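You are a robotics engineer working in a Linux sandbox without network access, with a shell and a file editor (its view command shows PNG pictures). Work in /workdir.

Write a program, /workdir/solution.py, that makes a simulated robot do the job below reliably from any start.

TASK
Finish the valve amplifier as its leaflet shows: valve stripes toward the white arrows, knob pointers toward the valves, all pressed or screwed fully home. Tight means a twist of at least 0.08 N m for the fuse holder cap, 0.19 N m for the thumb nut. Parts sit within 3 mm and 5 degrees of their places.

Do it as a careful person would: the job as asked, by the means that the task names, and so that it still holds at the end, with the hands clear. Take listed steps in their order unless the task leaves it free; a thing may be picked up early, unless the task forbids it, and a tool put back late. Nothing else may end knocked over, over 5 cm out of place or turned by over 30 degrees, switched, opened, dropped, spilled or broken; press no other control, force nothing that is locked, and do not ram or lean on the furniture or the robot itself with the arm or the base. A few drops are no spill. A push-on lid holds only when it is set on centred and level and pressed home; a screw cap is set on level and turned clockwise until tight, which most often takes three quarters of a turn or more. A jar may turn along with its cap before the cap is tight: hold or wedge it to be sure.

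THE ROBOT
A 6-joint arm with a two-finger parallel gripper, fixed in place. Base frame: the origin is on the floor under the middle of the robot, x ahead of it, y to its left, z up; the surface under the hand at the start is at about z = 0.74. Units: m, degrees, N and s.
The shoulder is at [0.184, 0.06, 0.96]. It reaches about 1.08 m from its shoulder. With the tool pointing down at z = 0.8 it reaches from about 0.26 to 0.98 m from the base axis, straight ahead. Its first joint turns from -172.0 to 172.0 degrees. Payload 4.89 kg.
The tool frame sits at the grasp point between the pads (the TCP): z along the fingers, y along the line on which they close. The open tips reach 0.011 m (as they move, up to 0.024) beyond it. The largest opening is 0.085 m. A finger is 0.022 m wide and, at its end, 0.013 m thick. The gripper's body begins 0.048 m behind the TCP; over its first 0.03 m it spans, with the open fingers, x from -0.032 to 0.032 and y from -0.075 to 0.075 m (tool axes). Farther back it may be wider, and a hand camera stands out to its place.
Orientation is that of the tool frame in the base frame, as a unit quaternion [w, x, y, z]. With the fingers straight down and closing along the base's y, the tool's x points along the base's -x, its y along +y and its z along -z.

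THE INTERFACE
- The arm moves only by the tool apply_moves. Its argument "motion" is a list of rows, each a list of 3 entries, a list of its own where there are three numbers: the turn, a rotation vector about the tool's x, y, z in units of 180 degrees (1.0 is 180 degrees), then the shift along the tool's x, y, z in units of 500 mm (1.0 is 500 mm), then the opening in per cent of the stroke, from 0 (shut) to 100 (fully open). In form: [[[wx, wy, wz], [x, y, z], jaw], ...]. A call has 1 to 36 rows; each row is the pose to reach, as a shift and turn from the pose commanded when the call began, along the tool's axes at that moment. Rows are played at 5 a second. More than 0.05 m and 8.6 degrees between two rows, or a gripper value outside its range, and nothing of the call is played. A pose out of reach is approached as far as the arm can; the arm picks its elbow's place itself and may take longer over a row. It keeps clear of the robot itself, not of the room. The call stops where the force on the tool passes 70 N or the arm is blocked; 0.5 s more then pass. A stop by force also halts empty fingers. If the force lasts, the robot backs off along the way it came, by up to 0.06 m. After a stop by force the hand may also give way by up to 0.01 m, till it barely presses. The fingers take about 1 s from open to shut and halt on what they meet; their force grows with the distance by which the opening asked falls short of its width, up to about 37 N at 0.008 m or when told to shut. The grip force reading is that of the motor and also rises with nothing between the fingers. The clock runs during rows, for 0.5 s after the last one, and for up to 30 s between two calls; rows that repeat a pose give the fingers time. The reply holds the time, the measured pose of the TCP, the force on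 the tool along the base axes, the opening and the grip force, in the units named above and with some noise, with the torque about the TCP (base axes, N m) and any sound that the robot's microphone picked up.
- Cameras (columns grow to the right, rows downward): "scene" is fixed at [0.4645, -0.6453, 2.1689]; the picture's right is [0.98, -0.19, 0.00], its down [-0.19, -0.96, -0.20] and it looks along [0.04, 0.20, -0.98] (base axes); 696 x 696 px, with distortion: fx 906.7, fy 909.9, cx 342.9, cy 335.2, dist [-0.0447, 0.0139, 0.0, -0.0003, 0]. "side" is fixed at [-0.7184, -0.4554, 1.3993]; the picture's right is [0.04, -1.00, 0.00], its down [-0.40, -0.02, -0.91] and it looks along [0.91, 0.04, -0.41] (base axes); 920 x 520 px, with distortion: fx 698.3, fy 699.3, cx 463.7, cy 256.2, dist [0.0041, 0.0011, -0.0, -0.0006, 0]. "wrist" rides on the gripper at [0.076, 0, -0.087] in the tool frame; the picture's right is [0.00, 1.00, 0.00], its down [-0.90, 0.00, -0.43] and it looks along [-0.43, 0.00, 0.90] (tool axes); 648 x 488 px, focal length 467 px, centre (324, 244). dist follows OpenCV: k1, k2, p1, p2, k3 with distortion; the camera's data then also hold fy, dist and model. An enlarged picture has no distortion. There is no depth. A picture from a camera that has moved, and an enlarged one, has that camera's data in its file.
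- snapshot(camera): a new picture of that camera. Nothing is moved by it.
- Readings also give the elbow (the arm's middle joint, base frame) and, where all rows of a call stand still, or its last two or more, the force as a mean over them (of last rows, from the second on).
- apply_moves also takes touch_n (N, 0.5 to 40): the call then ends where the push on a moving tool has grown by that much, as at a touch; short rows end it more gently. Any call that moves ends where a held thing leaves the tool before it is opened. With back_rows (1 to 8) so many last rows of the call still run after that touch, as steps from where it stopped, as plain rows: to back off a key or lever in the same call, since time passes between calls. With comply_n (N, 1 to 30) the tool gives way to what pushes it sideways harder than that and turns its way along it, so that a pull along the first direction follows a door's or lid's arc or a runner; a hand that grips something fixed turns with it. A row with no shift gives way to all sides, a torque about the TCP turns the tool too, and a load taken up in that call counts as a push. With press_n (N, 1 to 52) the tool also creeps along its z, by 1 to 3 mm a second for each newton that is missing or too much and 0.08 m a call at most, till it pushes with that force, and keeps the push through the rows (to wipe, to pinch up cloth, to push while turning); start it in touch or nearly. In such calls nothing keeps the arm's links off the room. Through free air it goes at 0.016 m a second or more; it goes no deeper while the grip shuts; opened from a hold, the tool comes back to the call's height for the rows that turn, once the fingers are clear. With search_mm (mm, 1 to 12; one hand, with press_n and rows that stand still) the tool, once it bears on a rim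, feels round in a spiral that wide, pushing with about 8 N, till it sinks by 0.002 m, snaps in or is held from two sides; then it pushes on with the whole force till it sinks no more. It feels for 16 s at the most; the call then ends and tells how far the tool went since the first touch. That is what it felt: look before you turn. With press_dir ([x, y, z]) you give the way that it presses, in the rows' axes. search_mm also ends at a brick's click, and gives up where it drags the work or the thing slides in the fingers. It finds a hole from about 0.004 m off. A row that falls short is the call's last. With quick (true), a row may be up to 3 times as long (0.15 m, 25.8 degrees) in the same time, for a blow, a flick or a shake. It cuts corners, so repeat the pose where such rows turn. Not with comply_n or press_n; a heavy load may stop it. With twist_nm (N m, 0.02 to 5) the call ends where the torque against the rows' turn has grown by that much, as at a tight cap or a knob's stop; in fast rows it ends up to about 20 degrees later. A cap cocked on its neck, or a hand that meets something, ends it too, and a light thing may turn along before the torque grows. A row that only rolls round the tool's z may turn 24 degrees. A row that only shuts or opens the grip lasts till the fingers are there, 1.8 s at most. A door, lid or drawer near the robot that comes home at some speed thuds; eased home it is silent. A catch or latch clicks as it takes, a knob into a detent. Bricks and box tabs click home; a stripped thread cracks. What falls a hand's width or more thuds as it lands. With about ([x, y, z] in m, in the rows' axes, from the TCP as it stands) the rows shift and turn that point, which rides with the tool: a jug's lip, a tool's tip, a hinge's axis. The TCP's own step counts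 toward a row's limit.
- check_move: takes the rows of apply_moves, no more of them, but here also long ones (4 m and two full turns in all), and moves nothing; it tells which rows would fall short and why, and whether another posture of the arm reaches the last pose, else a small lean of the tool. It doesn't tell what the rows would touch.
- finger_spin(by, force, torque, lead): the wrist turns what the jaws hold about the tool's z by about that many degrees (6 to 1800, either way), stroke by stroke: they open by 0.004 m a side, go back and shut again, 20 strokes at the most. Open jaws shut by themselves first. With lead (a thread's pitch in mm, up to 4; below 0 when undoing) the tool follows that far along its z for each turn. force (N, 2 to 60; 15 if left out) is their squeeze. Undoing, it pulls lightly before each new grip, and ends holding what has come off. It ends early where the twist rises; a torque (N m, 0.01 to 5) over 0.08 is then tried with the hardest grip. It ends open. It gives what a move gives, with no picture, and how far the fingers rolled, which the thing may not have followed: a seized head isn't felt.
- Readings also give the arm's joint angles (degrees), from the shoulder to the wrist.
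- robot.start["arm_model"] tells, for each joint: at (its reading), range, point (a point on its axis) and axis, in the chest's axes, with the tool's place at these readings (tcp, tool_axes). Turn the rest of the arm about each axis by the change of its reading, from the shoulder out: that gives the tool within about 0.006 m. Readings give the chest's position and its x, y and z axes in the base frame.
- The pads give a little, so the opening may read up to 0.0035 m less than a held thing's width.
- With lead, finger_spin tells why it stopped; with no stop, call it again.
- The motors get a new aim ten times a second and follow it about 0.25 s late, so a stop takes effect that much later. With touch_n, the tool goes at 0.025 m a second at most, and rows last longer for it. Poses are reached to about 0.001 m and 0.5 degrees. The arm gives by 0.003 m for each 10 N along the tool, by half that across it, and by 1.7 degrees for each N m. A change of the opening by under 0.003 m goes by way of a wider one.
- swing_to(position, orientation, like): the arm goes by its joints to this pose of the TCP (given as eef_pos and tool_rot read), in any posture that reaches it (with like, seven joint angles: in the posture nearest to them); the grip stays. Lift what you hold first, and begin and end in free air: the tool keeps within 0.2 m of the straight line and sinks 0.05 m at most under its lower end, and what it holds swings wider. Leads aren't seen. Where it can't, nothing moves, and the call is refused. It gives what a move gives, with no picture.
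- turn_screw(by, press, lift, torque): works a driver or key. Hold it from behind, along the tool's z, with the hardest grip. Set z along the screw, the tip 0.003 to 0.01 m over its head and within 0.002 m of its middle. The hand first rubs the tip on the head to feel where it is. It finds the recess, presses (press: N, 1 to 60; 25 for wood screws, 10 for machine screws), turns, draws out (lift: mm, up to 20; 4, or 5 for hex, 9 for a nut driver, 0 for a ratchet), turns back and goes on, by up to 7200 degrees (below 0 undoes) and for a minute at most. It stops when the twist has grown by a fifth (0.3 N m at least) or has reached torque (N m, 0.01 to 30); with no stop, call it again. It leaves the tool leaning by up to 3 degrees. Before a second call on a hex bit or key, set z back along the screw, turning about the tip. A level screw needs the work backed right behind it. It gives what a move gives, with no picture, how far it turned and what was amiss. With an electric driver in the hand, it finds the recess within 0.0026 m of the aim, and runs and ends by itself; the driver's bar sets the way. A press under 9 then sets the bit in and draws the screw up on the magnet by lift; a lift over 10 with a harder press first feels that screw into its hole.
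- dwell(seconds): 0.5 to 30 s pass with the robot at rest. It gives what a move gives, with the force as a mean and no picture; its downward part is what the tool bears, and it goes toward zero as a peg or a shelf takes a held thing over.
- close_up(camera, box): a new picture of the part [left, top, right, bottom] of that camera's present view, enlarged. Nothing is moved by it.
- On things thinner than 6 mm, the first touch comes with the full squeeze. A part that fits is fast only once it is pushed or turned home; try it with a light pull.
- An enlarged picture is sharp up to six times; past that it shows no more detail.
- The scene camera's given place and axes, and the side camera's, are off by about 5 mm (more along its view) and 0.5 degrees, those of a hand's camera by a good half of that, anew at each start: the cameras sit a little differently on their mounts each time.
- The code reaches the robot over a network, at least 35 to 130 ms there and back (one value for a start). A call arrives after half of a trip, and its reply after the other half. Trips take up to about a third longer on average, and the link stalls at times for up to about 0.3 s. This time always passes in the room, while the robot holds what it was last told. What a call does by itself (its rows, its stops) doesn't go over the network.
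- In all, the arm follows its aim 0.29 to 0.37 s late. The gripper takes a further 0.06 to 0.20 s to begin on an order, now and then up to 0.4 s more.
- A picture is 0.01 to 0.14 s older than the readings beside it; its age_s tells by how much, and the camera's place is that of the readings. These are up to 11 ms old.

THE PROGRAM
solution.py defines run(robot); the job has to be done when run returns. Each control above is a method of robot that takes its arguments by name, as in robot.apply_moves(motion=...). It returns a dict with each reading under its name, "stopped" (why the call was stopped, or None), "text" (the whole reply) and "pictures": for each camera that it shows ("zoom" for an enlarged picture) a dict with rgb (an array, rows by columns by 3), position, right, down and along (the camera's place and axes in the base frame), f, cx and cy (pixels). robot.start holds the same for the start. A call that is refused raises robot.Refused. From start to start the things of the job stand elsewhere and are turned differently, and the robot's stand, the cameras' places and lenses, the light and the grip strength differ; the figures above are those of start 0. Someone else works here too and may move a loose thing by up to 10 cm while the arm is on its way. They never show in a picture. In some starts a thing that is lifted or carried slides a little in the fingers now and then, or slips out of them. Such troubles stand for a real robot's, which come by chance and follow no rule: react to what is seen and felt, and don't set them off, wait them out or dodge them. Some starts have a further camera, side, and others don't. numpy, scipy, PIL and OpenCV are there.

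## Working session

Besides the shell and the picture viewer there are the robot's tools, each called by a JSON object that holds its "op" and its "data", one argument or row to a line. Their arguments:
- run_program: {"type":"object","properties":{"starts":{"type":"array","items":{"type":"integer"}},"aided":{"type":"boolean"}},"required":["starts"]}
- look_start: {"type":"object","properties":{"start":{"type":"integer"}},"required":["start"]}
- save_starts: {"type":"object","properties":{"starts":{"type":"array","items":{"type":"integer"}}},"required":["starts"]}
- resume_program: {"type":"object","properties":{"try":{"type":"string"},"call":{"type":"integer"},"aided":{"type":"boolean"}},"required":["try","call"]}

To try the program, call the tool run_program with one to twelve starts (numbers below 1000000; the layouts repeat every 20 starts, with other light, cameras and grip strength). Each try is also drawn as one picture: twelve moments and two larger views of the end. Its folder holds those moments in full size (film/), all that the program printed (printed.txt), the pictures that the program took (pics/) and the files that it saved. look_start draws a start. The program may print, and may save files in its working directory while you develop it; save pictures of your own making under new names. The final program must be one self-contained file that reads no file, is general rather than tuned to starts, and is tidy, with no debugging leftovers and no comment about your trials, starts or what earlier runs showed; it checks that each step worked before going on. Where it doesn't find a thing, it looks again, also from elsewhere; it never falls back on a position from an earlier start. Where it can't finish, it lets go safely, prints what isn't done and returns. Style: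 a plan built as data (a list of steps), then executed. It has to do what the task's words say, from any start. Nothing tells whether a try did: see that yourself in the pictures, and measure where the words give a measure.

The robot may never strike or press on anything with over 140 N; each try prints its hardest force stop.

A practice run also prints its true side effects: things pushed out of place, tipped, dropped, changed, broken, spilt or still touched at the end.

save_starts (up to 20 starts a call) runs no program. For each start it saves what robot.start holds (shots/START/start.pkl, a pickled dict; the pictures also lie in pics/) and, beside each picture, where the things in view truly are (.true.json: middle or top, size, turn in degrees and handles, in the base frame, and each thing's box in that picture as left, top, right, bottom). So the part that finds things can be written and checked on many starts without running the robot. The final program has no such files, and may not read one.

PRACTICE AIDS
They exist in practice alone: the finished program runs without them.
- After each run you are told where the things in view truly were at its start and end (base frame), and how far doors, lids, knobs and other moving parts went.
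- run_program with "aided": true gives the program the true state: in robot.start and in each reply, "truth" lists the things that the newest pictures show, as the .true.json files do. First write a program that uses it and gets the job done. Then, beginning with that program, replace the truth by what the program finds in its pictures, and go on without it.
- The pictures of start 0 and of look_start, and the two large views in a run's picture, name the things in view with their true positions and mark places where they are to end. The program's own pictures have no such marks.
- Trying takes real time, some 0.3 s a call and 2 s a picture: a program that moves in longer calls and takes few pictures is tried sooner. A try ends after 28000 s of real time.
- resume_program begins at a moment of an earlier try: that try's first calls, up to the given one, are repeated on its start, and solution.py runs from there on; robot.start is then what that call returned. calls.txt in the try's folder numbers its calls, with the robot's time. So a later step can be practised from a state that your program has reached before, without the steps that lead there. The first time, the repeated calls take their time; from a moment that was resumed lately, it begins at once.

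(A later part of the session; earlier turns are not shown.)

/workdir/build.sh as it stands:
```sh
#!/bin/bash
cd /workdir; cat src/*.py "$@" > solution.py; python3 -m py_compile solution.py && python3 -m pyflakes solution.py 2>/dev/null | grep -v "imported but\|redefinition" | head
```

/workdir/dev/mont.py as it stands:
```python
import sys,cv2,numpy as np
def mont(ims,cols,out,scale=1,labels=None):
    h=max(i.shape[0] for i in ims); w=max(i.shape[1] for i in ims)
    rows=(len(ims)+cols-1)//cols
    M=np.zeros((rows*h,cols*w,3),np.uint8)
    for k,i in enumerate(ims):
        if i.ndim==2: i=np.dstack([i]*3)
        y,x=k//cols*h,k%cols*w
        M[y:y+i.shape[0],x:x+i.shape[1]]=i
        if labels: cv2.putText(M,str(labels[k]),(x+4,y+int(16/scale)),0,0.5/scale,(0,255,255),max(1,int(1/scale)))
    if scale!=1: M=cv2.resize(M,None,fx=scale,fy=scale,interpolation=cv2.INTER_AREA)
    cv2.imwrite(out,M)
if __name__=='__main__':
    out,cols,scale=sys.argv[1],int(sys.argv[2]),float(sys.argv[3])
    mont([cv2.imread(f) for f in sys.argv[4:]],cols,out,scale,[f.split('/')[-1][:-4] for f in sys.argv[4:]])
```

```bash
cd /workdir && cat src/e_arm.py src/f_bench.py
```

```text
# ---------------------------------------------------------------- the arm

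STROKE = 85.0
WRIST_LIMIT = 165.0
ARM_LENGTH, WRIST_LENGTH, WRIST_ASIDE, WRIST_AHEAD = 820.0, 242.0, 134.0, 100.0
EASE = np.array([16.0, 10.0, 7.0, 5.0, 4.0, 3.0, 2.0, 1.0, 0.0])


def cover_fingers(view, place, axes, width):
    tip = tip_length(width)
    for side in (-1, 1):
        pad = box_corners((-11.5, width / 2 - 0.3, tip - 38), (11.5, width / 2 + 8, tip + 0.5))
        link = box_corners((-16, width / 2 - 0.3, tip - 62), (16, width / 2 + 32, tip - 40))
        cover(view, place + (np.vstack([pad, link]) * [1, side, 1]) @ axes.T)


class Arm:
    """Moves the tool to poses of the base frame and takes pictures with the hand camera."""

    def __init__(self, robot):
        self.robot = robot
        self.mount = np.zeros(6)
        self.bias = np.zeros(3)
        self.offsets = []
        self.heard = ''
        self.read(robot.start)
        self.jaw = min(self.width, STROKE)
        self.resume()
        model = robot.start['arm_model']
        chest = np.array(robot.start['chest axes']).T
        self.pivot = 1000.0 * (robot.start['chest position'] + chest @ model['point'][0])

    def spare_reach(self, place, axes):
        """How far the elbow is from being stretched out with the tool at this pose."""
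        wrist = place - WRIST_LENGTH * axes[:, 2] - self.pivot
        outward = np.sqrt(max(wrist[0] ** 2 + wrist[1] ** 2 - WRIST_ASIDE ** 2, 0.0)) - WRIST_AHEAD
        return ARM_LENGTH - np.hypot(outward, wrist[2])

    def within_reach(self, place, axes):
        """The place, drawn toward the robot as far as that is needed."""
        place = np.array(place, float)
        for _ in range(60):
            if self.spare_reach(place, axes) > 10:
                break
            place -= 5 * direction(bearing(place - self.pivot))
        return place

    def read(self, reply):
        self.reply = reply
        w, x, y, z = reply['tool_rot']
        self.axes = Rotation.from_quat([x, y, z, w]).as_matrix()
        self.place = 1000.0 * np.array(reply['eef_pos']) - self.bias
        self.force = np.array(reply['contact_force'])
        self.twist = reply['wrist_torque'][2]
        self.roll = reply['joint angles'][-1]
        self.width = 1000.0 * reply['gripper_width']
        lines = reply.get('text', '').splitlines()
        self.stopped = reply.get('stopped') or ' '.join(line for line in lines if line.startswith('out of reach'))
        self.slipped = 'left the tool' in self.stopped
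        self.heard += ''.join(line + ' ' for line in lines if line.startswith('heard'))

    def resume(self):
        """Takes the measured pose as the commanded one."""
        self.aim, self.aim_axes = self.place.copy(), self.axes.copy()

    def wrist_turn(self, place, heading):
        """The last joint's angle at such a pose, not wrapped beyond what the shortest turn gives."""
        swing = wrap(bearing(place - self.pivot) - bearing(self.place - self.pivot))
        return wrap(self.roll + swing - (heading - self.heading))

    def allows(self, place, heading):
        return abs(self.wrist_turn(place, heading)) < WRIST_LIMIT

    @property
    def upright(self):
        """The hand's axes with z up and x along the heading."""
        return self.axes * [-1, 1, -1]

    @property
    def heading(self):
        return bearing(self.aim_axes[:, 1]) - 90.0

    @property
    def lean(self):
        return float(np.degrees(np.arcsin(self.aim_axes[2, 0])))

    def play(self, poses, **options):
        """Runs through poses (place, axes), in as many calls as they need. False if a call was stopped."""
        for first in range(0, len(poses), 36):
            part = poses[first:first + 36]
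            rows = [[list(Rotation.from_matrix(self.aim_axes.T @ axes).as_rotvec() / np.pi),
                     list(self.aim_axes.T @ (place - self.aim) / 500.0),
                     float(np.clip(100.0 * self.jaw / STROKE, 0.0, 100.0))] for place, axes in part]
            self.read(self.robot.apply_moves(motion=rows, **options))
            if self.stopped:
                self.resume()
                if self.slipped:
                    raise Trouble('the part slipped out of the fingers')
                return False
            self.aim, self.aim_axes = part[-1]
        return True

    def route(self, stops, step=45.0, ease=True):
        """Poses along straight lines through stops (place, heading, lean), easing into the last."""
        poses = []
        here = np.r_[self.aim, 0.0, self.lean]
        for k, (place, heading, lean) in enumerate(stops):
            swing = wrap(bearing(place - self.pivot) - bearing(self.place - self.pivot))
            there = np.r_[place, self.roll + swing - self.wrist_turn(place, heading), lean]
            length = np.linalg.norm(there[:3] - here[:3])
            tail = EASE[EASE < length] / length if ease and k == len(stops) - 1 and length > 2 else np.zeros(1)
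            count = int(max(1, np.ceil(length / step), np.ceil(np.linalg.norm(there[3:] - here[3:]) / 8.0)))
            if length < 0.01 and np.allclose(there, here, atol=0.01) and k < len(stops) - 1:
                continue
            for j, share in enumerate(np.r_[np.arange(1, count + 1) / count * (1 - tail[0]), 1 - tail[1:]]):
                turn = here[3:] + (there[3:] - here[3:]) * min((j + 1) / count, 1.0)
                poses.append((here[:3] + share * (there[:3] - here[:3]), pointing_down(self.heading + turn[0], turn[1])))
            here = there
        return poses

    def move(self, place=None, heading=None, lean=0.0, step=45.0, ease=True, **options):
        stop = (self.aim if place is None else np.array(place, float), self.heading if heading is None else heading, lean)
        return self.play(self.route([stop], step, ease), **options)

    def climb(self, place, heading, lean, level):
        """Stops from a place up to a level: straight up as far as the arm reaches, then drawn inward."""
        axes = pointing_down(heading, lean)
        top = at_height(place, level)
        while top[2] > place[2] and self.spare_reach(top, axes) < 10:
            top[2] -= 5
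        return [(top, heading, lean), (self.within_reach(at_height(place, level), axes), heading, lean)]

    def travel(self, place, heading, lean=0.0, level=None, ease=True):
        """Up to a safe level, across, and down to the place, where the tool comes to rest."""
        level = max(level, place[2])
        stops = self.climb(self.aim, self.heading, self.lean, level) if self.aim[2] < level - 1 else []
        if place[2] < level - 1:
            stops += self.climb(place, heading, lean, level)[::-1]
        poses = self.route(stops + [(np.array(place, float), heading, lean)], ease=ease)
        if not self.play(poses if ease else poses + poses[-1:] * 3):
            raise Trouble('the arm was stopped on its way: ' + self.stopped)

    def feel(self, place, force, step=4.0, beyond=0.0, way=-UP):
        """Goes straight down to a place, and that far beyond it, until something resists with that force.

        A stop short of the place is tried again, as long as that gains ground. Gives the way that is left.
        """
        axes = self.aim_axes
        left = np.inf
        for _ in range(6):
            length = (place - self.aim) @ way
            start, span = place - length * way, max(length + beyond, 0.0)
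            count = int(np.ceil(span / step)) + 1
            free = self.play([(start + way * span * k / count, axes) for k in range(1, count + 1)], touch_n=force)
            before, left = left, (place - self.place) @ way
            if free or left < 1.5 or before - left < 0.5:
                break
        return left

    def settle(self, place, heading, within=0.55):
        """Nudges the tool until it reads the pose."""
        axes = pointing_down(heading)
        for _ in range(6):
            error = place - self.place
            turn = Rotation.from_matrix(axes @ self.axes.T).as_rotvec(degrees=True)
            if abs(error[:2]).max() < within and abs(error[2]) < 1.1 and abs(turn).max() < 0.6:
                break
            nudge = Rotation.from_rotvec(np.clip(0.6 * turn * (abs(turn) > 0.3), -4, 4), degrees=True).as_matrix()
            self.play([(self.aim + np.clip(0.6 * error, -10, 10), nudge @ self.aim_axes)])
        self.aim, self.aim_axes = np.array(place, float), axes

    def set_jaw(self, width, rows=1):
        self.jaw = width
        return self.play([(self.aim, self.aim_axes)] * rows)

    def search(self, force):
        """Feels round in a spiral until the held part sinks into its fitting."""
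        self.play([(self.aim, self.aim_axes)] * 2, press_n=force, search_mm=5.0)
        self.resume()

    def turn(self, angle, step, sink=0.0, **options):
        """Turns the tool clockwise while it sinks by that much. False if it was stopped."""
        shares = np.linspace(0, 1, int(np.ceil(angle / step)) + 1)[1:]
        return self.play([(self.aim - UP * sink * k, pointing_down(self.heading - angle * k)) for k in shares], **options)

    def look(self, box=None):
        """A picture of the hand camera, enlarged if a box is given."""
        if box is None:
            picture = self.robot.snapshot(camera='wrist')['pictures']['wrist']
        else:
            picture = self.robot.close_up(camera='wrist', box=[int(v) for v in box])['pictures']['zoom']
        self.offsets.append((self.axes, 1000.0 * (np.array(self.reply['eef_pos']) - picture['position'])))
        view = View(picture, self.mount)
        cover_fingers(view, self.place, self.axes, self.width)
        return view

    def look_at(self, middle, radius):
        """An enlarged picture of a ball in space."""
        lens = self.robot.start['pictures']['wrist']
        local = (middle - self.place) @ self.axes - CAMERA_PLACE
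        down, right, along = Rotation.from_euler('y', CAMERA_LEAN, degrees=True).apply(local) * [-1, 1, 1]
        size = np.array(lens['rgb'].shape[1::-1])
        half = size * np.clip(lens['f'] * radius / along / size[1], 0.1, 0.5)
        centre = np.clip(lens['f'] * np.array([right, down]) / along + [lens['cx'], lens['cy']], half, size - half)
        return self.look(np.r_[centre - half, centre + half])

    def learn_bias(self):
        """The pose reading has a small fixed offset against the camera's place; turning the tool reveals it."""
        rows = np.vstack([np.hstack([np.eye(3), -axes]) for axes, _ in self.offsets] + [0.05 * np.eye(6)])
        values = np.concatenate([offset + axes @ CAMERA_PLACE for axes, offset in self.offsets] + [np.zeros(6)])
        bias = np.linalg.lstsq(rows, values, rcond=None)[0][:3]
        self.aim = self.aim + self.bias - bias
        self.bias = bias
        self.read(self.reply)


def viewpoint(target, heading, lean, distance):
    """The tool's place from which the hand camera has the target in its middle at that distance."""
    axes = pointing_down(heading, lean)
    sight = axes @ [-np.sin(np.radians(CAMERA_LEAN)), 0.0, np.cos(np.radians(CAMERA_LEAN))]
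    return np.asarray(target) - distance * sight - axes @ CAMERA_PLACE


# ---------------------------------------------------------------- the bench

SAFE_LEVEL = 245.0
LOOSE_STOCK = {RED_KNOB: 2, BLACK_KNOB: 2, JEWEL: 1, CAP: 1, NUT: 2, CAN: 2}
RACK_STOCK = {SHORT_VALVE: 2, TALL_VALVE: 2, RECTIFIER: 1, FUSE: 1}
# Views as (x, y on the chassis, heading from its back, lean, distance).
CHASSIS_VIEWS = ((0, 0, 0, 0, 320), (-90, 0, 0, 0, 320), (-30, -90, 80, 0, 320), (30, 70, 80, 10, 320),
                 (0, 0, 30, 25, 320), (90, 0, 0, -12, 370), (-20, 70, -90, 0, 320), (20, -90, -90, 15, 320))
LEAFLET_VIEW = (0, 330, 0, -5, 600)
LOOSE_VIEWS = ((270, 40, -90, 5, 520), (290, -40, 0, 0, 450), (290, 150, 0, 0, 450))
MORE_LOOSE_VIEWS = ((250, -110, 70, 15, 380), (250, 210, 70, 15, 380), (380, 40, 70, 15, 420))
RACK_VIEWS = ((-300, 50, 80, 10, 470), (-320, 20, 0, 5, 520), (-300, 50, -80, 10, 520))


class Part:
    """A part: the middle of its base, and the direction of its stripe or pointer if it has one."""

    def __init__(self, kind, base, mark=None):
        self.kind, self.base, self.mark = kind, base, mark


class Bench:
    """What is known of the things on the table, and the looks that keep it up to date.

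    `parts` wait on the table or in the rack, `stock` counts how many of each kind there should be,
    and `fitted` are on the chassis, in its frame.
    """

    def __init__(self, arm):
        self.arm = arm
        self.chassis = self.rack = self.guard = self.leaflet = None
        self.parts, self.fitted, self.vacated = [], [], []
        self.stock = {**LOOSE_STOCK, **RACK_STOCK}
        self.level = SAFE_LEVEL

    @property
    def back(self):
        return self.chassis.yaw + 90.0

    @property
    def table(self):
        return TABLE_GUESS if self.chassis is None else self.chassis.origin[2]

    def go(self, place, heading, lean=0.0, ease=True):
        self.arm.travel(place, heading, lean, self.table + self.level, ease)

    def face(self, target, heading, lean, distance):
        """Turns the hand camera to the target, from a safe height."""
        place = viewpoint(target, heading, lean, distance)
        place[2] = max(place[2], self.table + self.level)
        place = self.arm.within_reach(place, pointing_down(heading, lean))
        roll = self.arm.wrist_turn(place, heading)
        self.go(place, heading + roll - np.clip(roll, -WRIST_LIMIT, WRIST_LIMIT), lean, ease=False)

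    def see(self, target, heading, lean, distance):
        self.face(target, heading, lean, distance)
        return self.arm.look()

    def see_from(self, x, y, turn, lean, distance):
        return self.see(self.chassis.world(x, y), self.back + turn, lean, distance)

    def columns(self, around, radius=12.0):
        """Everything that the hand could meet, except what stands right at a place."""
        columns = [chassis_columns(self.chassis), leaflet_columns(self.leaflet), block(self.rack, *RACK_SPAN, -30, 30, RACK_TOP)]
        columns += [part_columns(part.kind, part.base) for part in self.parts]
        columns += [block(self.chassis, -168, 168, -27, 27, part.base[2] + GUARD_TOP) if part.kind is GUARD
                    else part_columns(part.kind, self.chassis.world(*part.base)) for part in self.fitted]
        if self.guard is not None:
            columns.append(block(self.guard, -168, 168, -27, 27, GUARD_TOP))
        columns = np.vstack(columns)
        return columns[(np.hypot(*(columns[:, :2] - around[:2]).T) > radius) | (columns[:, 2] == 0)]

    def hide_furniture(self, view):
        """Marks the chassis, what is on it and the leaflet as not to be searched."""
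        boxes = [((-182, -91, 0), (182, 103, DECK)), ((-152, 47, DECK), (157, 103, 112))]
        boxes += [((x - 6, y - 6, DECK), (x + 6, y + 6, POST_TOP)) for x, y in POSTS]
        for part in self.fitted:
            half = np.array([168 if part.kind is GUARD else part.kind.radius, part.kind.radius, 0])
            boxes.append((part.base - half, part.base + half + UP * part.kind.height))
        for low, high in boxes:
            cover(view, self.chassis.world(*box_corners(low, high).T))
        if self.leaflet is not None:
            cover(view, self.leaflet.world(*leaflet_points(np.array([-210, 210, 210, -210]), np.array([0, 0, 297, 297])).T))
        return view

    def survey(self):
        self.find_chassis()
        views = [self.see_from(*place) for place in LOOSE_VIEWS + (LEAFLET_VIEW,) + RACK_VIEWS[:1]]
        score, self.leaflet = find_leaflet([self.hide_furniture(view) for view in views], self.chassis)
        NOTE('leaflet', score, self.chassis.local(self.leaflet.origin), wrap(self.leaflet.yaw - self.chassis.yaw))
        self.find_rack(views[-1])
        self.find_guard(views[-1])
        self.find_loose(views[:3])

    def find_chassis(self):
        """Finds the bare chassis and, from its pin holes, the hand camera's true mount."""
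        arm = self.arm
        pictures = [arm.robot.start['pictures'][name] for name in ('scene', 'wrist')]
        for swing in (-35, 70, -35, None):
            for _, guess in sorted((spot_chassis(View(picture)) for picture in pictures), key=lambda found: -found[0]):
                _, chassis = spot_chassis(self.see(guess.world(0, 0, DECK), guess.yaw + 90, 10, 420))
                if self.calibrate(chassis):
                    return
            if swing is not None:
                self.go(arm.pivot + rot_z(swing) @ (arm.aim - arm.pivot), arm.heading + swing, ease=False)
                pictures = [arm.robot.snapshot(camera=name)['pictures'][name] for name in ('scene', 'wrist')]
        raise Trouble('the chassis was not found')

    def calibrate(self, chassis):
        views = []
        for x, y, turn, lean, distance in CHASSIS_VIEWS:
            views.append(self.see(chassis.world(x, y, SOCKET_TOP), chassis.yaw + 90 + turn, lean, distance))
            if len(views) == 1 and len(pin_holes(views[0], chassis, 16)[0]) < 24:
                return False
        for reach in (16, 2):
            chassis, mount, error = adjust(views, [pin_holes(view, chassis, reach) for view in views], chassis)
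        if error > 0.4:
            return False
        self.chassis, self.arm.mount = chassis, mount
        self.arm.learn_bias()
        return True

    def panel_fits(self, view):
        points, onward = (self.chassis.world(*edges.T) for edges in PANEL_EDGES)
        score, shift = edge_fit(view, points, onward, self.chassis.axes.T, 3.0)
        NOTE('panel', score, shift @ self.chassis.axes)
        return score > 0.45 and np.linalg.norm(shift) < 1.0

    def check_chassis(self):
        if not self.panel_fits(self.arm.look()) and not self.panel_fits(self.see_from(0, 60, 0, 10, 480)):
            raise Trouble('the chassis is not where it was')

    def follow_chassis(self):
        """Finds the chassis anew if it has been moved."""
        for turn in (0, 30, -30):
            view = self.see_from(0, 60, turn, 10, 480)
            if self.panel_fits(view):
                return
            _, rough = spot_chassis(view)
            score, chassis = fit_frame(view, Frame(at_height(rough.origin, self.table), rough.yaw), *PANEL_EDGES, reach=8.0)
            NOTE('chassis anew', score, self.chassis.local(chassis.origin), wrap(chassis.yaw - self.chassis.yaw))
            if score > 0.55:
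                self.chassis = chassis
                return
        raise Trouble('the chassis was not found again')

    def find_again(self, kind):
        self.follow_chassis()
        if kind is GUARD:
            self.find_guard()
        elif kind in RACK_STOCK:
            self.find_rack()
        else:
            self.find_loose()

    def missing(self, kinds):
        return [kind for kind in kinds if sum(part.kind is kind for part in self.parts) < self.stock[kind]]

    def find_loose(self, views=None):
        """Finds the parts that stand on the table, with more looks if any is missing."""
        views = views or [self.see_from(*place) for place in LOOSE_VIEWS]
        area = Frame(self.chassis.world(290, 40), self.chassis.yaw)
        for more in ((), MORE_LOOSE_VIEWS):
            views = [self.hide_furniture(view) for view in views + [self.see_from(*place) for place in more]]
            self.parts = [part for part in self.parts if part.kind not in LOOSE_STOCK]
            for kind in self.missing(LOOSE_STOCK):
                found = candidates(views, kind, area, 220, 300)[:self.stock[kind]]
                NOTE(kind.name, [(round(score, 2), self.chassis.local(base)[:2]) for score, base in found])
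                self.parts += [Part(kind, base) for score, base in found if score > 0.5]
            if not self.missing(LOOSE_STOCK):
                return

    def find_rack(self, view=None):
        """Finds the rack and what stands in it, with more looks if anything is missing."""
        for place in RACK_VIEWS:
            score, self.rack = find_rack(view or self.see_from(*place), Frame(self.chassis.world(-270, 40), self.back))
            view = None
            NOTE('rack', score)
            views = [self.see(self.rack.world(-20, 0, 30), self.rack.yaw + turn, -8, 350) for turn in (40, -40)]
            self.parts = [part for part in self.parts if part.kind not in RACK_STOCK]
            shifts = []
            for seat in RACK_SEATS:
                base = self.rack.world(seat, 0, RACK_TOP)
                kind = valve_kind(views, base)
                if kind in self.missing(RACK_STOCK):
                    fits = [pinpoint(seen, kind, base, 7.0) for seen in views]
                    score, found = max(fits, key=lambda fit: fit[0])
                    strength, mark = max(stripe(seen, kind, fit[1]) for seen, fit in zip(views, fits))
                    NOTE(kind.name, np.array([10 * fit[0] for fit in fits]), self.rack.local(found), strength, wrap(mark - self.rack.yaw - 180))
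                    if score > 0.38:
                        self.parts.append(Part(kind, found, mark))
                        shifts.append(found - base)
            if shifts:
                self.rack = Frame(self.rack.origin + np.median(shifts, 0), self.rack.yaw)
            self.parts += [Part(FUSE, self.rack.world(RACK_FUSE, 0, 4.0))] * self.stock[FUSE]
            if not self.missing(RACK_STOCK):
                return

    def find_guard(self, view=None):
        for place in RACK_VIEWS:
            score, guard = find_guard(view or self.see_from(*place), Frame(self.chassis.world(-360, 40), self.back), 200, range(-40, 41, 4))
            view = None
            NOTE('guard', score)
            if score > 0.45:
                self.guard = guard
                return
        self.guard = None
```

```bash
cd /workdir && cat src/g_job.py
```

```text
# ---------------------------------------------------------------- handling the parts

class Grip:
    """How a kind of part is held and sent home.

    tips, width: the finger tips' height over the part's base, and the part's width there.
    seat: the base's height over the table when the part is home, or on the start of its thread.
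    lead: how much higher it meets its fitting; below: how far it reaches down from its base.
    give: how far short of home a light touch may leave it once it has found its way in.
    push: the force in newtons under which it snaps home, if it does.
    mark: the direction that its stripe or pointer has to take, from the chassis' back.
    """

    def __init__(self, tips, width, seat, lead, below=0.0, give=3.5, push=None, mark=None):
        self.width, self.seat, self.lead, self.below = width, seat, lead, below
        self.give, self.push, self.mark = give, push, mark
        self.height = tips + tip_length(width)
        self.opening = min(width + 12.0, STROKE)


class Thread:
    """How far a part sinks until it is tight, the turn per row of a stroke, and the twist in N m that counts as tight."""

    def __init__(self, depth, step, twist):
        self.depth, self.step, self.twist = depth, step, twist


KNOB_GRIP = Grip(9, 24, 65.5, 10.5, give=10.4, push=12, mark=0)
GRIPS = {SHORT_VALVE: Grip(28, 28, 76.5, 13, below=13, give=9.8, push=19, mark=180),
         TALL_VALVE: Grip(46, 32, 76.5, 13, below=13, give=9.8, push=19, mark=180),
         RECTIFIER: Grip(44, 42, 76.5, 13, below=13, give=9.8, push=19, mark=180),
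         CAN: Grip(50, 38, 62, 79, give=7.0, push=10), RED_KNOB: KNOB_GRIP, BLACK_KNOB: KNOB_GRIP,
         JEWEL: Grip(6, 20, 62, 12, give=6.0, push=19), FUSE: Grip(19, 6, 65, 16),
         CAP: Grip(11, 22, 75, 22), NUT: Grip(3, 25.5, 195.5, 8), GUARD: Grip(2.5, 54, 175, 17)}
THREADS = {CAP: Thread(3.1, 4.0, 0.08), NUT: Thread(6.2, 8.0, 0.19)}
PITCH = 1.0
KNOBS = (RED_KNOB, BLACK_KNOB)
VALVES = (SHORT_VALVE, TALL_VALVE, RECTIFIER)
LEAST_ROOM, ENOUGH_ROOM, AMPLE_ROOM = 2.0, 5.0, 9.0
HOVER = 35.0
LIGHT_TOUCH, SEATED_TWIST = 4.0, 0.11
FAINT_EDGES, FAINT_MARK = 0.33, 0.15
MARK_TOLERANCE = 4.0


def focus_height(kind):
    """The height over a part's base at which its telling edges are."""
    return 10.0 if kind in VALVES else kind.height if kind in (CAN, FUSE) else kind.height / 2


def read_mark(view, kind, base, axes=np.eye(3)):
    return pointer(view, base, axes) if kind in KNOBS else stripe(view, kind, base, axes)


class Fitter:
    """Takes parts from the bench and fits them.

    `held` is the part in the hand, in the hand's upright axes; `source` is the place and heading it was taken at.
    `blocked` lists places and headings at which the hand met something unforeseen.
    """

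    def __init__(self, robot):
        self.arm = Arm(robot)
        self.bench = Bench(self.arm)
        self.held = self.source = None
        self.blocked = []

    # ------------------------------------------------------------ choosing headings

    def room(self, kind, base, headings):
        """The room that the hand has at each heading, with a part of this kind at that place."""
        grip = GRIPS[kind]
        tcp, columns = base + UP * grip.height, self.bench.columns(base)
        room = np.array([clearance(columns, tcp, heading, grip.width, grip.opening) if self.arm.allows(tcp, heading) else -99.0
                         for heading in headings])
        for place, heading in self.blocked:
            if apart(place, base) < 10:
                room -= 20.0 * (abs(wrap(np.array(headings) - heading)) < 18)
        return room

    def seat(self, kind, spot):
        return self.bench.chassis.world(*spot, GRIPS[kind].seat)

    def sight(self, kind, base, headings):
        """Whether the hand camera sees a part at that place from just above it, at each heading."""
        columns = self.bench.columns(base)
        return np.array([in_sight(columns, base + UP * (kind.height + HOVER), heading, base + UP * kind.height / 2)
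                         for heading in headings])

    def best_heading(self, kind, base):
        headings = self.bench.back + np.arange(-180.0, 180.0, 5.0)
        room = self.room(kind, base, headings)
        best = np.argmax(np.minimum(room, AMPLE_ROOM) + 3 * self.sight(kind, base, headings) - 0.01 * abs(headings - self.bench.back))
        return room[best], headings[best]

    def way_to_take(self, part, spot):
        """The room that is left, and the heading at which to take a part so that it can also be fitted."""
        kind, grip = part.kind, GRIPS[part.kind]
        if grip.mark is None:
            return self.best_heading(kind, part.base)
        turns = np.arange(-165.0, 180.0, 30.0) if kind in KNOBS else np.arange(-70.0, 71.0, 5.0)
        headings = part.mark - grip.mark + turns
        room = np.minimum(self.room(kind, part.base, headings), self.room(kind, self.seat(kind, spot), self.bench.back + turns))
        if kind in KNOBS:
            best = np.argmax(np.minimum(room, AMPLE_ROOM) + 3 * self.sight(kind, part.base, headings) - 0.01 * abs(turns))
        else:
            best = np.argmax(np.minimum(room, ENOUGH_ROOM) - 0.08 * abs(turns))
        return room[best], headings[best]

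    def free_stroke(self, kind, base):
        """The widest clockwise stroke that the hand can sweep at a place: its first heading and its angle."""
        headings = self.bench.back + np.arange(180.0, -181.0, -2.5)
        runs, count = ndimage.label(self.room(kind, base, headings) > 3.0)
        if not count:
            raise Trouble('there is no room to turn the %s' % kind.name)
        widest = headings[runs == 1 + np.argmax(np.bincount(runs)[1:])]
        return widest[0], widest[0] - widest[-1]

    # ------------------------------------------------------------ taking and putting down

    def inspect(self, part, reach):
        """Looks closely at a part that stands under the hand."""
        kind = part.kind
        view = self.arm.look_at(part.base + UP * focus_height(kind), max(kind.radius, 10) + 12 + reach)
        score, base = pinpoint(view, kind, part.base, reach)
        NOTE('inspect', kind.name, score, base - part.base, part=Part(kind, base))
        if score < FAINT_EDGES:
            raise Trouble('the %s is not where it was seen' % kind.name)
        part.base = base
        if GRIPS[kind].mark is not None:
            strength, mark = read_mark(view, kind, base)
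            NOTE('mark', strength, mark, part.mark)
            if strength > 2 * FAINT_MARK:
                part.mark = mark
            elif part.mark is None:
                raise Trouble('the mark on the %s does not show' % kind.name)

    def take(self, kind, spot):
        arm, bench = self.arm, self.bench
        parts = [part for part in bench.parts if part.kind is kind]
        if not parts:
            raise Trouble('no %s was found' % kind.name)
        part = max(parts, key=lambda p: self.best_heading(kind, p.base)[0]) if kind in LOOSE_STOCK else parts[0]
        arm.jaw = GRIPS[kind].opening
        if kind in LOOSE_STOCK:
            bench.go(at_height(part.base, bench.table + bench.level), self.best_heading(kind, part.base)[1], ease=False)
            self.inspect(part, 6.0)
        elif kind in VALVES:
            heading = max(part.mark + 180 + np.array([35.0, -35.0]), key=lambda h: abs(wrap(h - bench.rack.yaw)))
            bench.go(at_height(part.base, bench.table + 165), heading, ease=False)
            self.inspect(part, 3.0)
        room, heading = self.way_to_take(part, spot)
        NOTE('way', room, wrap(heading - bench.back))
        if room < LEAST_ROOM and kind in KNOBS:
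            headings = part.mark + np.arange(15.0, 360.0, 30.0)
            self.grasp(part, headings[np.argmax(self.room(kind, part.base, headings))])
            base = self.roomy_spot()
            part = self.put_down(base, self.best_heading(kind, base)[1])
            self.inspect(part, 4.0)
            room, heading = self.way_to_take(part, spot)
            NOTE('way', room, wrap(heading - bench.back))
        if room < 0:
            raise Trouble('there is no room to take the %s' % kind.name)
        self.grasp(part, heading)

    def approach(self, place, heading):
        """Goes to a place, straight if the hand is over it already."""
        if apart(self.arm.aim, place) < 5 and abs(wrap(heading - self.arm.heading)) < 5:
            self.arm.move(place, heading, step=10.0)
        else:
            self.bench.go(place, heading)

    def close_on(self, kind, base, heading):
        """Lowers the open fingers round a part and shuts them."""
        arm, grip = self.arm, GRIPS[kind]
        tcp = base + UP * grip.height
        arm.settle(at_height(tcp, arm.aim[2]), heading)
        if arm.feel(tcp, 6.0) > 3.0:
            self.blocked.append((base, heading))
            raise Trouble('the fingers met something beside the %s' % kind.name)
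        arm.settle(tcp, heading)
        arm.set_jaw(0.0, rows=2)
        if not -4.0 < arm.width - grip.width < 3.0:
            raise Trouble('the fingers missed the %s' % kind.name)

    def hold(self, part):
        """Notes that the fingers have shut on a part."""
        axes, grip = self.arm.upright, GRIPS[part.kind]
        mark = None if part.mark is None else part.mark - bearing(axes[:, 0])
        self.held = Part(part.kind, (part.base - self.arm.place) @ axes * [1, 0, 1], mark)
        self.bench.level = max(SAFE_LEVEL, POST_TOP + 20 + grip.height + grip.below)

    def grasp(self, part, heading):
        arm, bench, kind, grip = self.arm, self.bench, part.kind, GRIPS[part.kind]
        arm.jaw = grip.opening
        bench.go(part.base + UP * (kind.height + HOVER), heading)
        self.inspect(part, 3.0)
        self.close_on(kind, part.base, heading)
        self.hold(part)
        self.source = (part.base, heading)
        bench.parts.remove(part)
        bench.stock[kind] -= 1
        if kind in LOOSE_STOCK:
            bench.vacated.append(part.base)
        self.measure_hold(kind, (3.0, 0.0), (0.0, 0.0))
        arm.move(arm.aim + UP * (grip.below + 20), step=6.0, ease=False)

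    def measure_hold(self, kind, reach, doubt):
        """Finds from a picture how the part sits in the fingers: across them, along them and, if that matters, turned."""
        arm, held, axes = self.arm, self.held, self.arm.upright
        base = arm.place + axes @ held.base
        view = arm.look_at(base + UP * focus_height(kind), max(kind.radius, 10) + 14 + 0.4 * reach[1])
        score, shift = edge_fit(view, *contour(view, kind, base, axes), axes.T[[0, 2]], reach, doubt)
        if held.mark is not None:
            score, further = edge_fit(view, *contour(view, kind, base + shift, axes), axes.T, 1.5)
            shift = shift + further
        NOTE('hold', kind.name, score, held.base, shift @ axes, part=Part(kind, base + shift))
        if score < FAINT_EDGES:
            raise Trouble('the %s does not sit straight in the fingers' % kind.name)
        held.base = held.base + shift @ axes
        if held.mark is not None:
            strength, mark = read_mark(view, kind, base + shift, axes)
            NOTE('mark', strength, wrap(mark), wrap(held.mark))
            if strength > FAINT_MARK and abs(wrap(mark - held.mark)) < 40:
                held.mark = mark

    def holding(self):
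        arm = self.arm
        return self.held is not None and not arm.slipped and arm.width > max(GRIPS[self.held.kind].width - 8.0, 1.5)

    def follow_slide(self):
        """Finds how far the held part has slid on the way."""
        kind = self.held.kind
        if not self.holding():
            raise Trouble('the %s slipped out of the fingers' % kind.name)
        if kind is GUARD:
            self.measure_guard()
        else:
            self.measure_hold(BARE_FUSE if kind is FUSE else kind, (4.0, min(kind.height, 22.0)), (0.03, 0.008))

    def tcp_for(self, base, heading):
        return base - rot_z(heading) @ self.held.base

    def lower(self, home, give):
        """Lowers the held part until it is within `give` of the tool's place `home`, feeling for the way in."""
        arm = self.arm
        arm.heard = ''
        for _ in range(2):
            left = arm.feel(home, LIGHT_TOUCH, 2.0 if self.held.kind is CAN else 1.0, beyond=4.0)
            NOTE('lowered', self.held.kind.name, left, arm.heard)
            if left < give or 'snap' in arm.heard:
                return home
            arm.search(8.0)
            NOTE('searched', arm.place - home, arm.heard)
            home = at_height(arm.place, home[2])
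            if arm.place[2] - home[2] < give or 'snap' in arm.heard:
                return home
        raise Trouble('the %s did not go in' % self.held.kind.name)

    def let_go(self):
        """Opens the fingers and lifts them off the part."""
        arm, kind = self.arm, self.held.kind
        clear = kind.height + self.held.base[2] + tip_length(GRIPS[kind].width) + 12
        self.held, self.bench.level = None, SAFE_LEVEL
        arm.set_jaw(GRIPS[kind].opening, rows=2)
        arm.move(arm.aim + UP * clear, step=10.0)

    def roomy_spot(self):
        """The roomiest spot among and between the places where parts have stood."""
        bench = self.bench
        known = np.array([part.base for part in bench.parts if part.kind in LOOSE_STOCK] + bench.vacated)
        spots = ((known[:, None] + known) / 2).reshape(-1, 3)
        columns = bench.columns(np.zeros(3))
        gaps = np.linalg.norm(spots[:, None, :2] - columns[:, :2], axis=2) - columns[:, 2] - 0.7 * (columns[:, 3] - bench.table).clip(0, 100)
        return spots[np.argmax(gaps.min(1))]

    def put_down(self, base, heading):
        """Stands the held part on the table or in its seat of the rack."""
        arm, bench, held = self.arm, self.bench, self.held
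        bench.go(self.tcp_for(base, heading) + UP * 40, heading)
        if held.kind in RACK_STOCK:
            self.lower(self.tcp_for(base, heading), 7.0)
        else:
            arm.feel(self.tcp_for(base, heading), LIGHT_TOUCH, step=2.0, beyond=12.0)
        self.let_go()
        part = Part(held.kind, base, None if held.mark is None else held.mark + heading)
        if held.kind is GUARD:
            bench.guard = Frame(base, part.mark)
        else:
            bench.parts.append(part)
            bench.stock[held.kind] += 1
        return part

    # ------------------------------------------------------------ fitting

    def fit_heading(self, spot):
        kind, grip = self.held.kind, GRIPS[self.held.kind]
        if kind is GUARD:
            headings = self.bench.chassis.yaw - self.held.mark + np.array([0.0, 180.0])
            return min(headings, key=lambda h: abs(self.arm.wrist_turn(self.seat(kind, spot), h)))
        if kind in THREADS:
            return self.free_stroke(kind, self.seat(kind, spot) - UP * THREADS[kind].depth)[0]
        if grip.mark is None:
            return self.best_heading(kind, self.seat(kind, spot))[1]
        return self.bench.back + grip.mark - self.held.mark

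    def set_on(self, spot):
        """Carries the held part to its fitting and lowers it into it. Gives the tool's place with the part home."""
        arm, bench, kind, grip = self.arm, self.bench, self.held.kind, GRIPS[self.held.kind]
        seat, heading = self.seat(kind, spot), self.fit_heading(spot)
        if kind is not GUARD:
            bench.go(at_height(seat, bench.table + bench.level), bench.back if kind is NUT else heading, ease=False)
            bench.check_chassis()
        bench.go(self.tcp_for(seat, heading) + UP * (grip.lead + 24), heading)
        self.follow_slide()
        heading = self.fit_heading(spot)
        home = self.tcp_for(seat, heading)
        NOTE('room', self.room(kind, seat, [heading]), wrap(heading - bench.back))
        arm.move(home + UP * (grip.lead + 4), heading, step=4.0)
        arm.settle(home + UP * (grip.lead + 4), heading)
        return self.lower(home, grip.give)

    def leave(self, base):
        """Leaves the held part on the chassis."""
        self.bench.fitted.append(Part(self.held.kind, self.bench.chassis.local(base)))
        self.let_go()

    def examine(self, kind, base):
        """How far a part stands above the place where it should be, and by how much its mark is off."""
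        arm, bench, grip = self.arm, self.bench, GRIPS[kind]
        if kind in VALVES:
            bench.face(base, bench.back, -12, 320)
        view = arm.look_at(base + UP * focus_height(kind), max(kind.radius, 10) + 18)
        reach, doubt = ((2.5, 3.0), (0.0, 0.0)) if kind is FUSE else ((2.5 if grip.push else 1.0, 14.0), (0.0, 0.005))
        score, shift = edge_fit(view, *contour(view, kind, base, np.eye(3)), np.array([arm.upright[:, 1], UP]), reach, doubt)
        strength, mark = (0.0, 0.0) if grip.mark is None else read_mark(view, kind, base + shift)
        NOTE('gap', kind.name, score, shift, strength, None if grip.mark is None else wrap(mark - bench.back - grip.mark), part=Part(kind, base + shift))
        if score < FAINT_EDGES:
            return np.inf, 0.0
        return shift[2], wrap(mark - bench.back - grip.mark) if strength > FAINT_MARK else 0.0

    def press(self, kind, base, heading):
        """Presses on a part's top with the shut fingers."""
        arm = self.arm
        top = base + UP * (kind.height + tip_length(0.0))
        self.approach(top + UP * 25, heading)
        arm.set_jaw(0.0)
        arm.feel(top, GRIPS[kind].push + 8, 1.0, beyond=12.0)
        arm.move(top + UP * 20, step=5.0)
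        arm.set_jaw(GRIPS[kind].opening)

    def take_off(self, base, heading):
        """Takes the part that was fitted last back into the hand."""
        arm, part = self.arm, self.bench.fitted[-1]
        kind, grip = part.kind, GRIPS[part.kind]
        arm.jaw = grip.opening
        self.approach(base + UP * (kind.height + HOVER), heading)
        self.close_on(kind, base, heading)
        self.bench.fitted.pop()
        self.hold(Part(kind, base, None if grip.mark is None else self.bench.back + grip.mark))
        NOTE('pull', arm.feel(arm.aim + UP * (grip.lead + 10), 30.0, 1.0, way=UP), arm.heard)
        self.follow_slide()

    def push_on(self, kind, spot):
        arm, grip, seat = self.arm, GRIPS[kind], self.seat(kind, spot)
        self.take(kind, spot)
        home = self.set_on(spot)
        heading = arm.heading
        if grip.push is not None and 'snap' not in arm.heard:
            arm.feel(home, grip.push, 1.0, beyond=0.33 * grip.push + 5)
            NOTE('pushed', kind.name, arm.place - home, arm.heard)
        arm.move(at_height(home, arm.place[2]), ease=False)
        self.leave(seat)
        gap, twist = self.examine(kind, seat)
        for _ in range(2):
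            if grip.push is not None and 'snap' not in arm.heard and gap < np.inf:
                self.press(kind, seat, heading)
                gap, twist = self.examine(kind, seat)
        home = 'snap' in arm.heard or gap < (1.5 if grip.push else 4.0)
        if not home or abs(twist) > MARK_TOLERANCE or FORCE(kind):
            self.take_off(seat, heading)
            raise Trouble('the %s did not sit right' % kind.name)

    def regrip(self, kind, place, heading):
        arm = self.arm
        arm.set_jaw(GRIPS[kind].width + 8)
        arm.move(place, heading, ease=False)
        arm.settle(place, heading)
        arm.set_jaw(0.0)
        if abs(arm.width - GRIPS[kind].width) > 3.0:
            raise Trouble('the %s is not on its thread' % kind.name)

    def tighten(self, thread, sweep):
        """Turns on in small steps and stops under load. Tells whether the wrist felt the twist that counts as tight."""
        twists = []
        while len(twists) < min(sweep, 100.0) / 2.0 and max(twists, default=0.0) < thread.twist + 0.07:
            self.arm.turn(2.0, 2.0)
            twists.append(self.arm.twist)
        NOTE('tighten', (100 * np.array(twists)).astype(int))
        return twists[-1] >= thread.twist + 0.07 or np.mean(sorted(twists)[-5:]) > thread.twist + 0.03

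    def screw_on(self, kind, spot):
        arm, bench, grip, thread = self.arm, self.bench, GRIPS[kind], THREADS[kind]
        tight = self.seat(kind, spot) - UP * thread.depth
        self.take(kind, spot)
        first, sweep = self.free_stroke(kind, tight)
        NOTE('stroke', wrap(first - bench.back), sweep)
        self.set_on(spot)
        self.held.base = -UP * grip.height
        turned, seated = 0.0, False
        while True:
            roll = arm.roll
            if seated and self.tighten(thread, sweep):
                break
            left = max(thread.depth - PITCH * turned / 360, 0.0)
            seated = not seated and not arm.turn(sweep, thread.step, min(PITCH * sweep / 360, left), twist_nm=SEATED_TWIST)
            turned += arm.roll - roll
            if turned > 360 * (thread.depth / PITCH + 3):
                raise Trouble('the %s does not get tight' % kind.name)
            self.regrip(kind, tight + UP * (grip.height + max(thread.depth - PITCH * turned / 360, 0.0)), first)
        NOTE('seated', kind.name, turned, arm.heard)
        self.leave(tight)
        if self.examine(kind, tight)[0] > 2.0 and turned < 300 * thread.depth / PITCH:
            raise Trouble('the %s is tight but not home' % kind.name)

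    def measure_guard(self):
        hand = Frame(self.arm.place, bearing(self.arm.upright[:, 0]))
        score, guard = fit_frame(self.arm.look(), Frame(hand.world(*self.held.base), hand.yaw + self.held.mark), *GUARD_EDGES, reach=4.0)
        NOTE('hold guard', score, hand.local(guard.origin), wrap(guard.yaw - hand.yaw))
        if score < 0.45:
            raise Trouble('the guard does not sit straight in the fingers')
        self.held = Part(GUARD, hand.local(guard.origin), wrap(guard.yaw - hand.yaw))

    def take_guard(self):
        arm, bench, grip = self.arm, self.bench, GRIPS[GUARD]
        if bench.guard is None:
            raise Trouble('the guard was not found')
        middle = bench.guard.origin
        across = min(bench.guard.yaw + np.array([90.0, -90.0]), key=lambda h: abs(arm.wrist_turn(middle, h)))
        _, guard = find_guard(bench.see(middle + UP * GUARD_TOP, across, 5, 400), bench.guard, 120, range(-40, 41, 4))
        guard = Frame(guard.origin, min((guard.yaw, guard.yaw + 180), key=lambda h: abs(arm.wrist_turn(middle, h))))
        arm.jaw = grip.opening
        bench.go(guard.world(0, 0, grip.height + 40), guard.yaw)
        score, guard = fit_frame(arm.look(), guard, *GUARD_EDGES)
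        NOTE('guard', score)
        if score < 0.5:
            raise Trouble('the guard is not where it was seen')
        self.close_on(GUARD, guard.origin, guard.yaw)
        self.hold(Part(GUARD, guard.origin, guard.yaw))
        self.source, bench.guard = (guard.origin, guard.yaw), None
        arm.move(arm.aim + UP * 30, step=5.0, ease=False)

    def lay_on(self, kind, spot):
        bench, seat = self.bench, Frame(self.seat(kind, spot), self.bench.chassis.yaw)
        bench.check_chassis()
        self.take_guard()
        self.set_on(spot)
        heading = self.arm.heading
        self.leave(seat.origin)
        score, guard = fit_frame(bench.see(seat.origin, bench.back, 15, 330), seat, *GUARD_EDGES)
        NOTE('guard on', score, seat.local(guard.origin), wrap(guard.yaw - seat.yaw))
        if score < 0.45 or apart(guard.origin, seat.origin) > 2.5:
            raise Trouble('the guard does not lie on its posts')

    # ------------------------------------------------------------ after a trouble

    def clear_hand(self):
        """Puts back what the hand holds and lifts it clear."""
        arm = self.arm
        arm.resume()
        if self.holding():
            arm.move(arm.aim + UP * 30, step=5.0)
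            self.put_down(*self.source)
        else:
            self.held, self.bench.level = None, SAFE_LEVEL
            arm.set_jaw(min(max(arm.width + 8.0, arm.jaw), STROKE))
            arm.move(arm.within_reach(arm.aim + UP * 30, arm.aim_axes), step=10.0)

    def recover(self, kind):
        self.clear_hand()
        self.bench.find_again(kind)
```

```bash
cd /workdir && cat src/h_plan.py dev/dbg.py dev/x_pull.py dev/ed.py dev/show.py
```

```text
# ---------------------------------------------------------------- the plan

ATTEMPTS = 6
# The leaflet's steps as (action, part, place on the chassis, name of the place).
PLAN = [
    (Fitter.push_on, SHORT_VALVE, SOCKETS[0], 'socket 1'),
    (Fitter.push_on, SHORT_VALVE, SOCKETS[1], 'socket 2'),
    (Fitter.push_on, TALL_VALVE, SOCKETS[2], 'socket 3'),
    (Fitter.push_on, TALL_VALVE, SOCKETS[3], 'socket 4'),
    (Fitter.push_on, RECTIFIER, SOCKETS[4], 'socket 5'),
    (Fitter.push_on, CAN, SOCKETS[0], 'valve 1'),
    (Fitter.push_on, CAN, SOCKETS[1], 'valve 2'),
    (Fitter.push_on, RED_KNOB, SHAFTS[0], 'shaft 1'),
    (Fitter.push_on, BLACK_KNOB, SHAFTS[1], 'shaft 2'),
    (Fitter.push_on, BLACK_KNOB, SHAFTS[2], 'shaft 3'),
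    (Fitter.push_on, RED_KNOB, SHAFTS[3], 'shaft 4'),
    (Fitter.push_on, JEWEL, LAMP, 'the lamp'),
    (Fitter.push_on, FUSE, HOLDER, 'the fuse holder'),
    (Fitter.screw_on, CAP, HOLDER, 'the fuse holder'),
    (Fitter.lay_on, GUARD, (0.0, 0.0), 'the posts'),
    (Fitter.screw_on, NUT, POSTS[0], 'the left post'),
    (Fitter.screw_on, NUT, POSTS[1], 'the right post'),
]


def carry_out(fitter, action, kind, spot):
    """Does one step. After a trouble it clears the hand, looks again and has another go."""
    fitted = len(fitter.bench.fitted)
    for attempt in range(ATTEMPTS):
        NOTE('==', kind.name, attempt)
        try:
            if attempt:
                fitter.recover(kind)
            return action(fitter, kind, spot)
        except Trouble as trouble:
            print('%s: %s' % (kind.name, trouble))
            NOTE('!!', trouble)
            if len(fitter.bench.fitted) > fitted:
                break
    raise Trouble('the %s could not be fitted' % kind.name)


def run(robot):
    fitter, steps = Fitter(robot), list(PLAN)
    try:
        fitter.bench.survey()
        while steps:
            carry_out(fitter, *steps[0][:3])
            steps.pop(0)
    except (Trouble, robot.Refused) as trouble:
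        print('Stopped: %s' % trouble)
    try:
        fitter.clear_hand()
    except (Trouble, robot.Refused) as trouble:
        print('The hand may not be clear: %s' % trouble)
    for _, kind, _, place in steps:
        print('Not done: the %s on %s' % (kind.name, place))
    if not steps:
        print('The amplifier is finished.')


import pickle, time, inspect as _inspect, traceback
np.set_printoptions(precision=1, suppress=True, linewidth=200)
_log = open('log.txt', 'w')
_meta = open('meta.pks', 'wb')
_G = {'n': 0, 'truth': None, 'bench': None}
def LOG(*a): print(*a, file=_log, flush=True)
def _fmt(v): return '%.2f' % v if isinstance(v, (float, np.floating)) else v
def _who(depth=2): return '<'.join(f.function for f in _inspect.stack(0)[depth:depth + 4] if f.function not in ('run', '<module>', '<listcomp>', '<lambda>', 'play', '_read', '_look'))
def NOTE(*a, part=None):
    extra = []
    if part is not None and _G['truth']:
        near = [t for t in _G['truth'] if 'chassis' not in t['name'] and np.hypot(*(np.array(t['centre'][:2]) * 1000 - part.base[:2])) < 15 and t['name'].split()[-1] == part.kind.name.split()[-1]]
        for t in near[:1]:
            extra = ['| truth', np.array(t['centre'][:2]) * 1000 - _G['arm'].bias[:2] - part.base[:2], 'top %.1f' % (1000 * t['foot_top_z'][1] - part.base[2] - part.kind.height), 'yaw', t['yaw'], 'tilt', t['tilt']]
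    LOG('  *', *[_fmt(v) for v in a], *extra)
_SKIP = ('clock','eef_pos','tool_rot','contact_force','wrist_torque','gripper_width','grip_force','joint angles','elbow','chest position','chest axes','mean force',"joints allow a turn about the tool's z of",'truth')
def SAY(a, tag):
    r = a.reply; extra = [l[:130] for l in r['text'].split('\n') if l.split(':')[0] not in _SKIP]
    b = _G['bench']; ch = b.chassis if b is not None else None
    p = ch.local(a.place) if ch is not None else a.place
    LOG(tag, 't', r['clock'], p, 'h %.1f' % wrap(bearing(a.axes[:, 1]) - 90 - (ch.yaw + 90 if ch is not None else 0)), 'F', a.force, 'Tz', r['wrist_torque'][2], 'w %.1f' % a.width, r['grip_force'], extra or '')
_read0, _look0, _bench0 = Arm.read, Arm.look, Bench.__init__
def _read(self, reply):
    new = reply is not getattr(self, 'reply', None)
    _read0(self, reply); _G['arm'] = self
    if new and not _G.get('quiet'): SAY(self, _who())
class _Spy:
    def __init__(self, robot): self._r = robot
    def __getattr__(self, name):
        f = getattr(self._r, name)
        if name not in ('snapshot', 'close_up'): return f
        def g(**kw):
            r = f(**kw); _G['truth'] = r.get('truth'); return r
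        return g
def _look(self, box=None):
    if not isinstance(self.robot, _Spy): self.robot = _Spy(self.robot)
    view = _look0(self, box); tag = _who()
    p = {k: v for k, v in view.picture.items() if k != 'rgb'}
    b = _G['bench']; ch = b.chassis
    pickle.dump(dict(p, png=cv2.imencode('.png', view.rgb)[1], tag=tag, tool=self.place.copy(), axes=self.axes.copy(), mount=self.mount.copy(), bias=self.bias.copy(), width=self.width, clock=self.reply['clock'], truth=_G['truth'], chassis=None if ch is None else (ch.origin, ch.yaw)), _meta); _meta.flush()
    LOG('  # picture', _G['n'], tag); _G['n'] += 1
    return view
def _bench(self, arm): _bench0(self, arm); _G['bench'] = self
Arm.read, Arm.look, Bench.__init__ = _read, _look, _bench

_done = set()
def FORCE(kind):
    if abs(_G['arm'].robot.start['eef_pos'][0] - 0.4028) < 0.002 and kind not in _done:
        _done.add(kind); return True
    return False
_run = run
def run(robot):
    try: _run(robot)
    except Exception as e: LOG(traceback.format_exc()); print('failed', repr(e))
class Ed:
    def __init__(self,p): self.p='/workdir/src/'+p; self.s=open(self.p).read()
    def rep(self,a,b):
        assert self.s.count(a)==1,(self.s.count(a),a); self.s=self.s.replace(a,b); self.save()
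    def between(self,a,b,new):
        i=self.s.index(a); j=self.s.index(b,i) if b else len(self.s); self.s=self.s[:i]+new+self.s[j:]; self.save()
    def save(self): open(self.p,'w').write(self.s)
import sys,pickle,glob,os,cv2,numpy as np
sys.path.insert(0,os.path.dirname(__file__))
from mont import mont
def load(d):
    if os.path.isdir('/workdir/runs/'+d): d='/workdir/runs/'+d
    if not os.path.isdir(d): d=sorted(glob.glob('/workdir/runs/'+d+'*'))[-1]
    M=[]
    with open(d+'/meta.pks','rb') as f:
        while True:
            try: m=pickle.load(f)
            except Exception: break
            m['rgb']=cv2.imdecode(m.pop('png'),1); M.append(m)
    return M
if __name__=='__main__':
    M=load(sys.argv[1]); pats=sys.argv[4:]
    I=[i for i,m in enumerate(M) if not pats or str(i) in pats or any(p in m['tag'] for p in pats if not p.isdigit())]
    mont([M[i]['rgb'][...,::-1] for i in I],int(sys.argv[2]),'/tmp/a.png',float(sys.argv[3]),['%d %s'%(i,M[i]['tag']) for i in I])
```

```bash
cd /workdir && ./build.sh dev/dbg.py dev/x_pull.py && ls runs && df -h /workdir | tail -1
```

```text
002_start3
003_start3
004_start3
005_start3
006_start3
007_start3
008_start3
009_start3
010_start3
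011_start0
011_start1
011_start2
011_start4
012_start12
012_start13
012_start16
012_start18
012_start2
012_start5
012_start7
012_start9
013_start12
013_start3
013_start5
013_start7
014_start3
014_start9
015_start0
015_start1
015_start10
015_start2
015_start4
015_start6
015_start8
015_start9
016_start0
016_start1
016_start10
016_start4
017_start0
017_start23
017_start25
017_start27
017_start31
017_start32
017_start34
017_start35
017_start37
017_start39
018_start37
/dev/vda        252G  4.5G   77G   6% /
```

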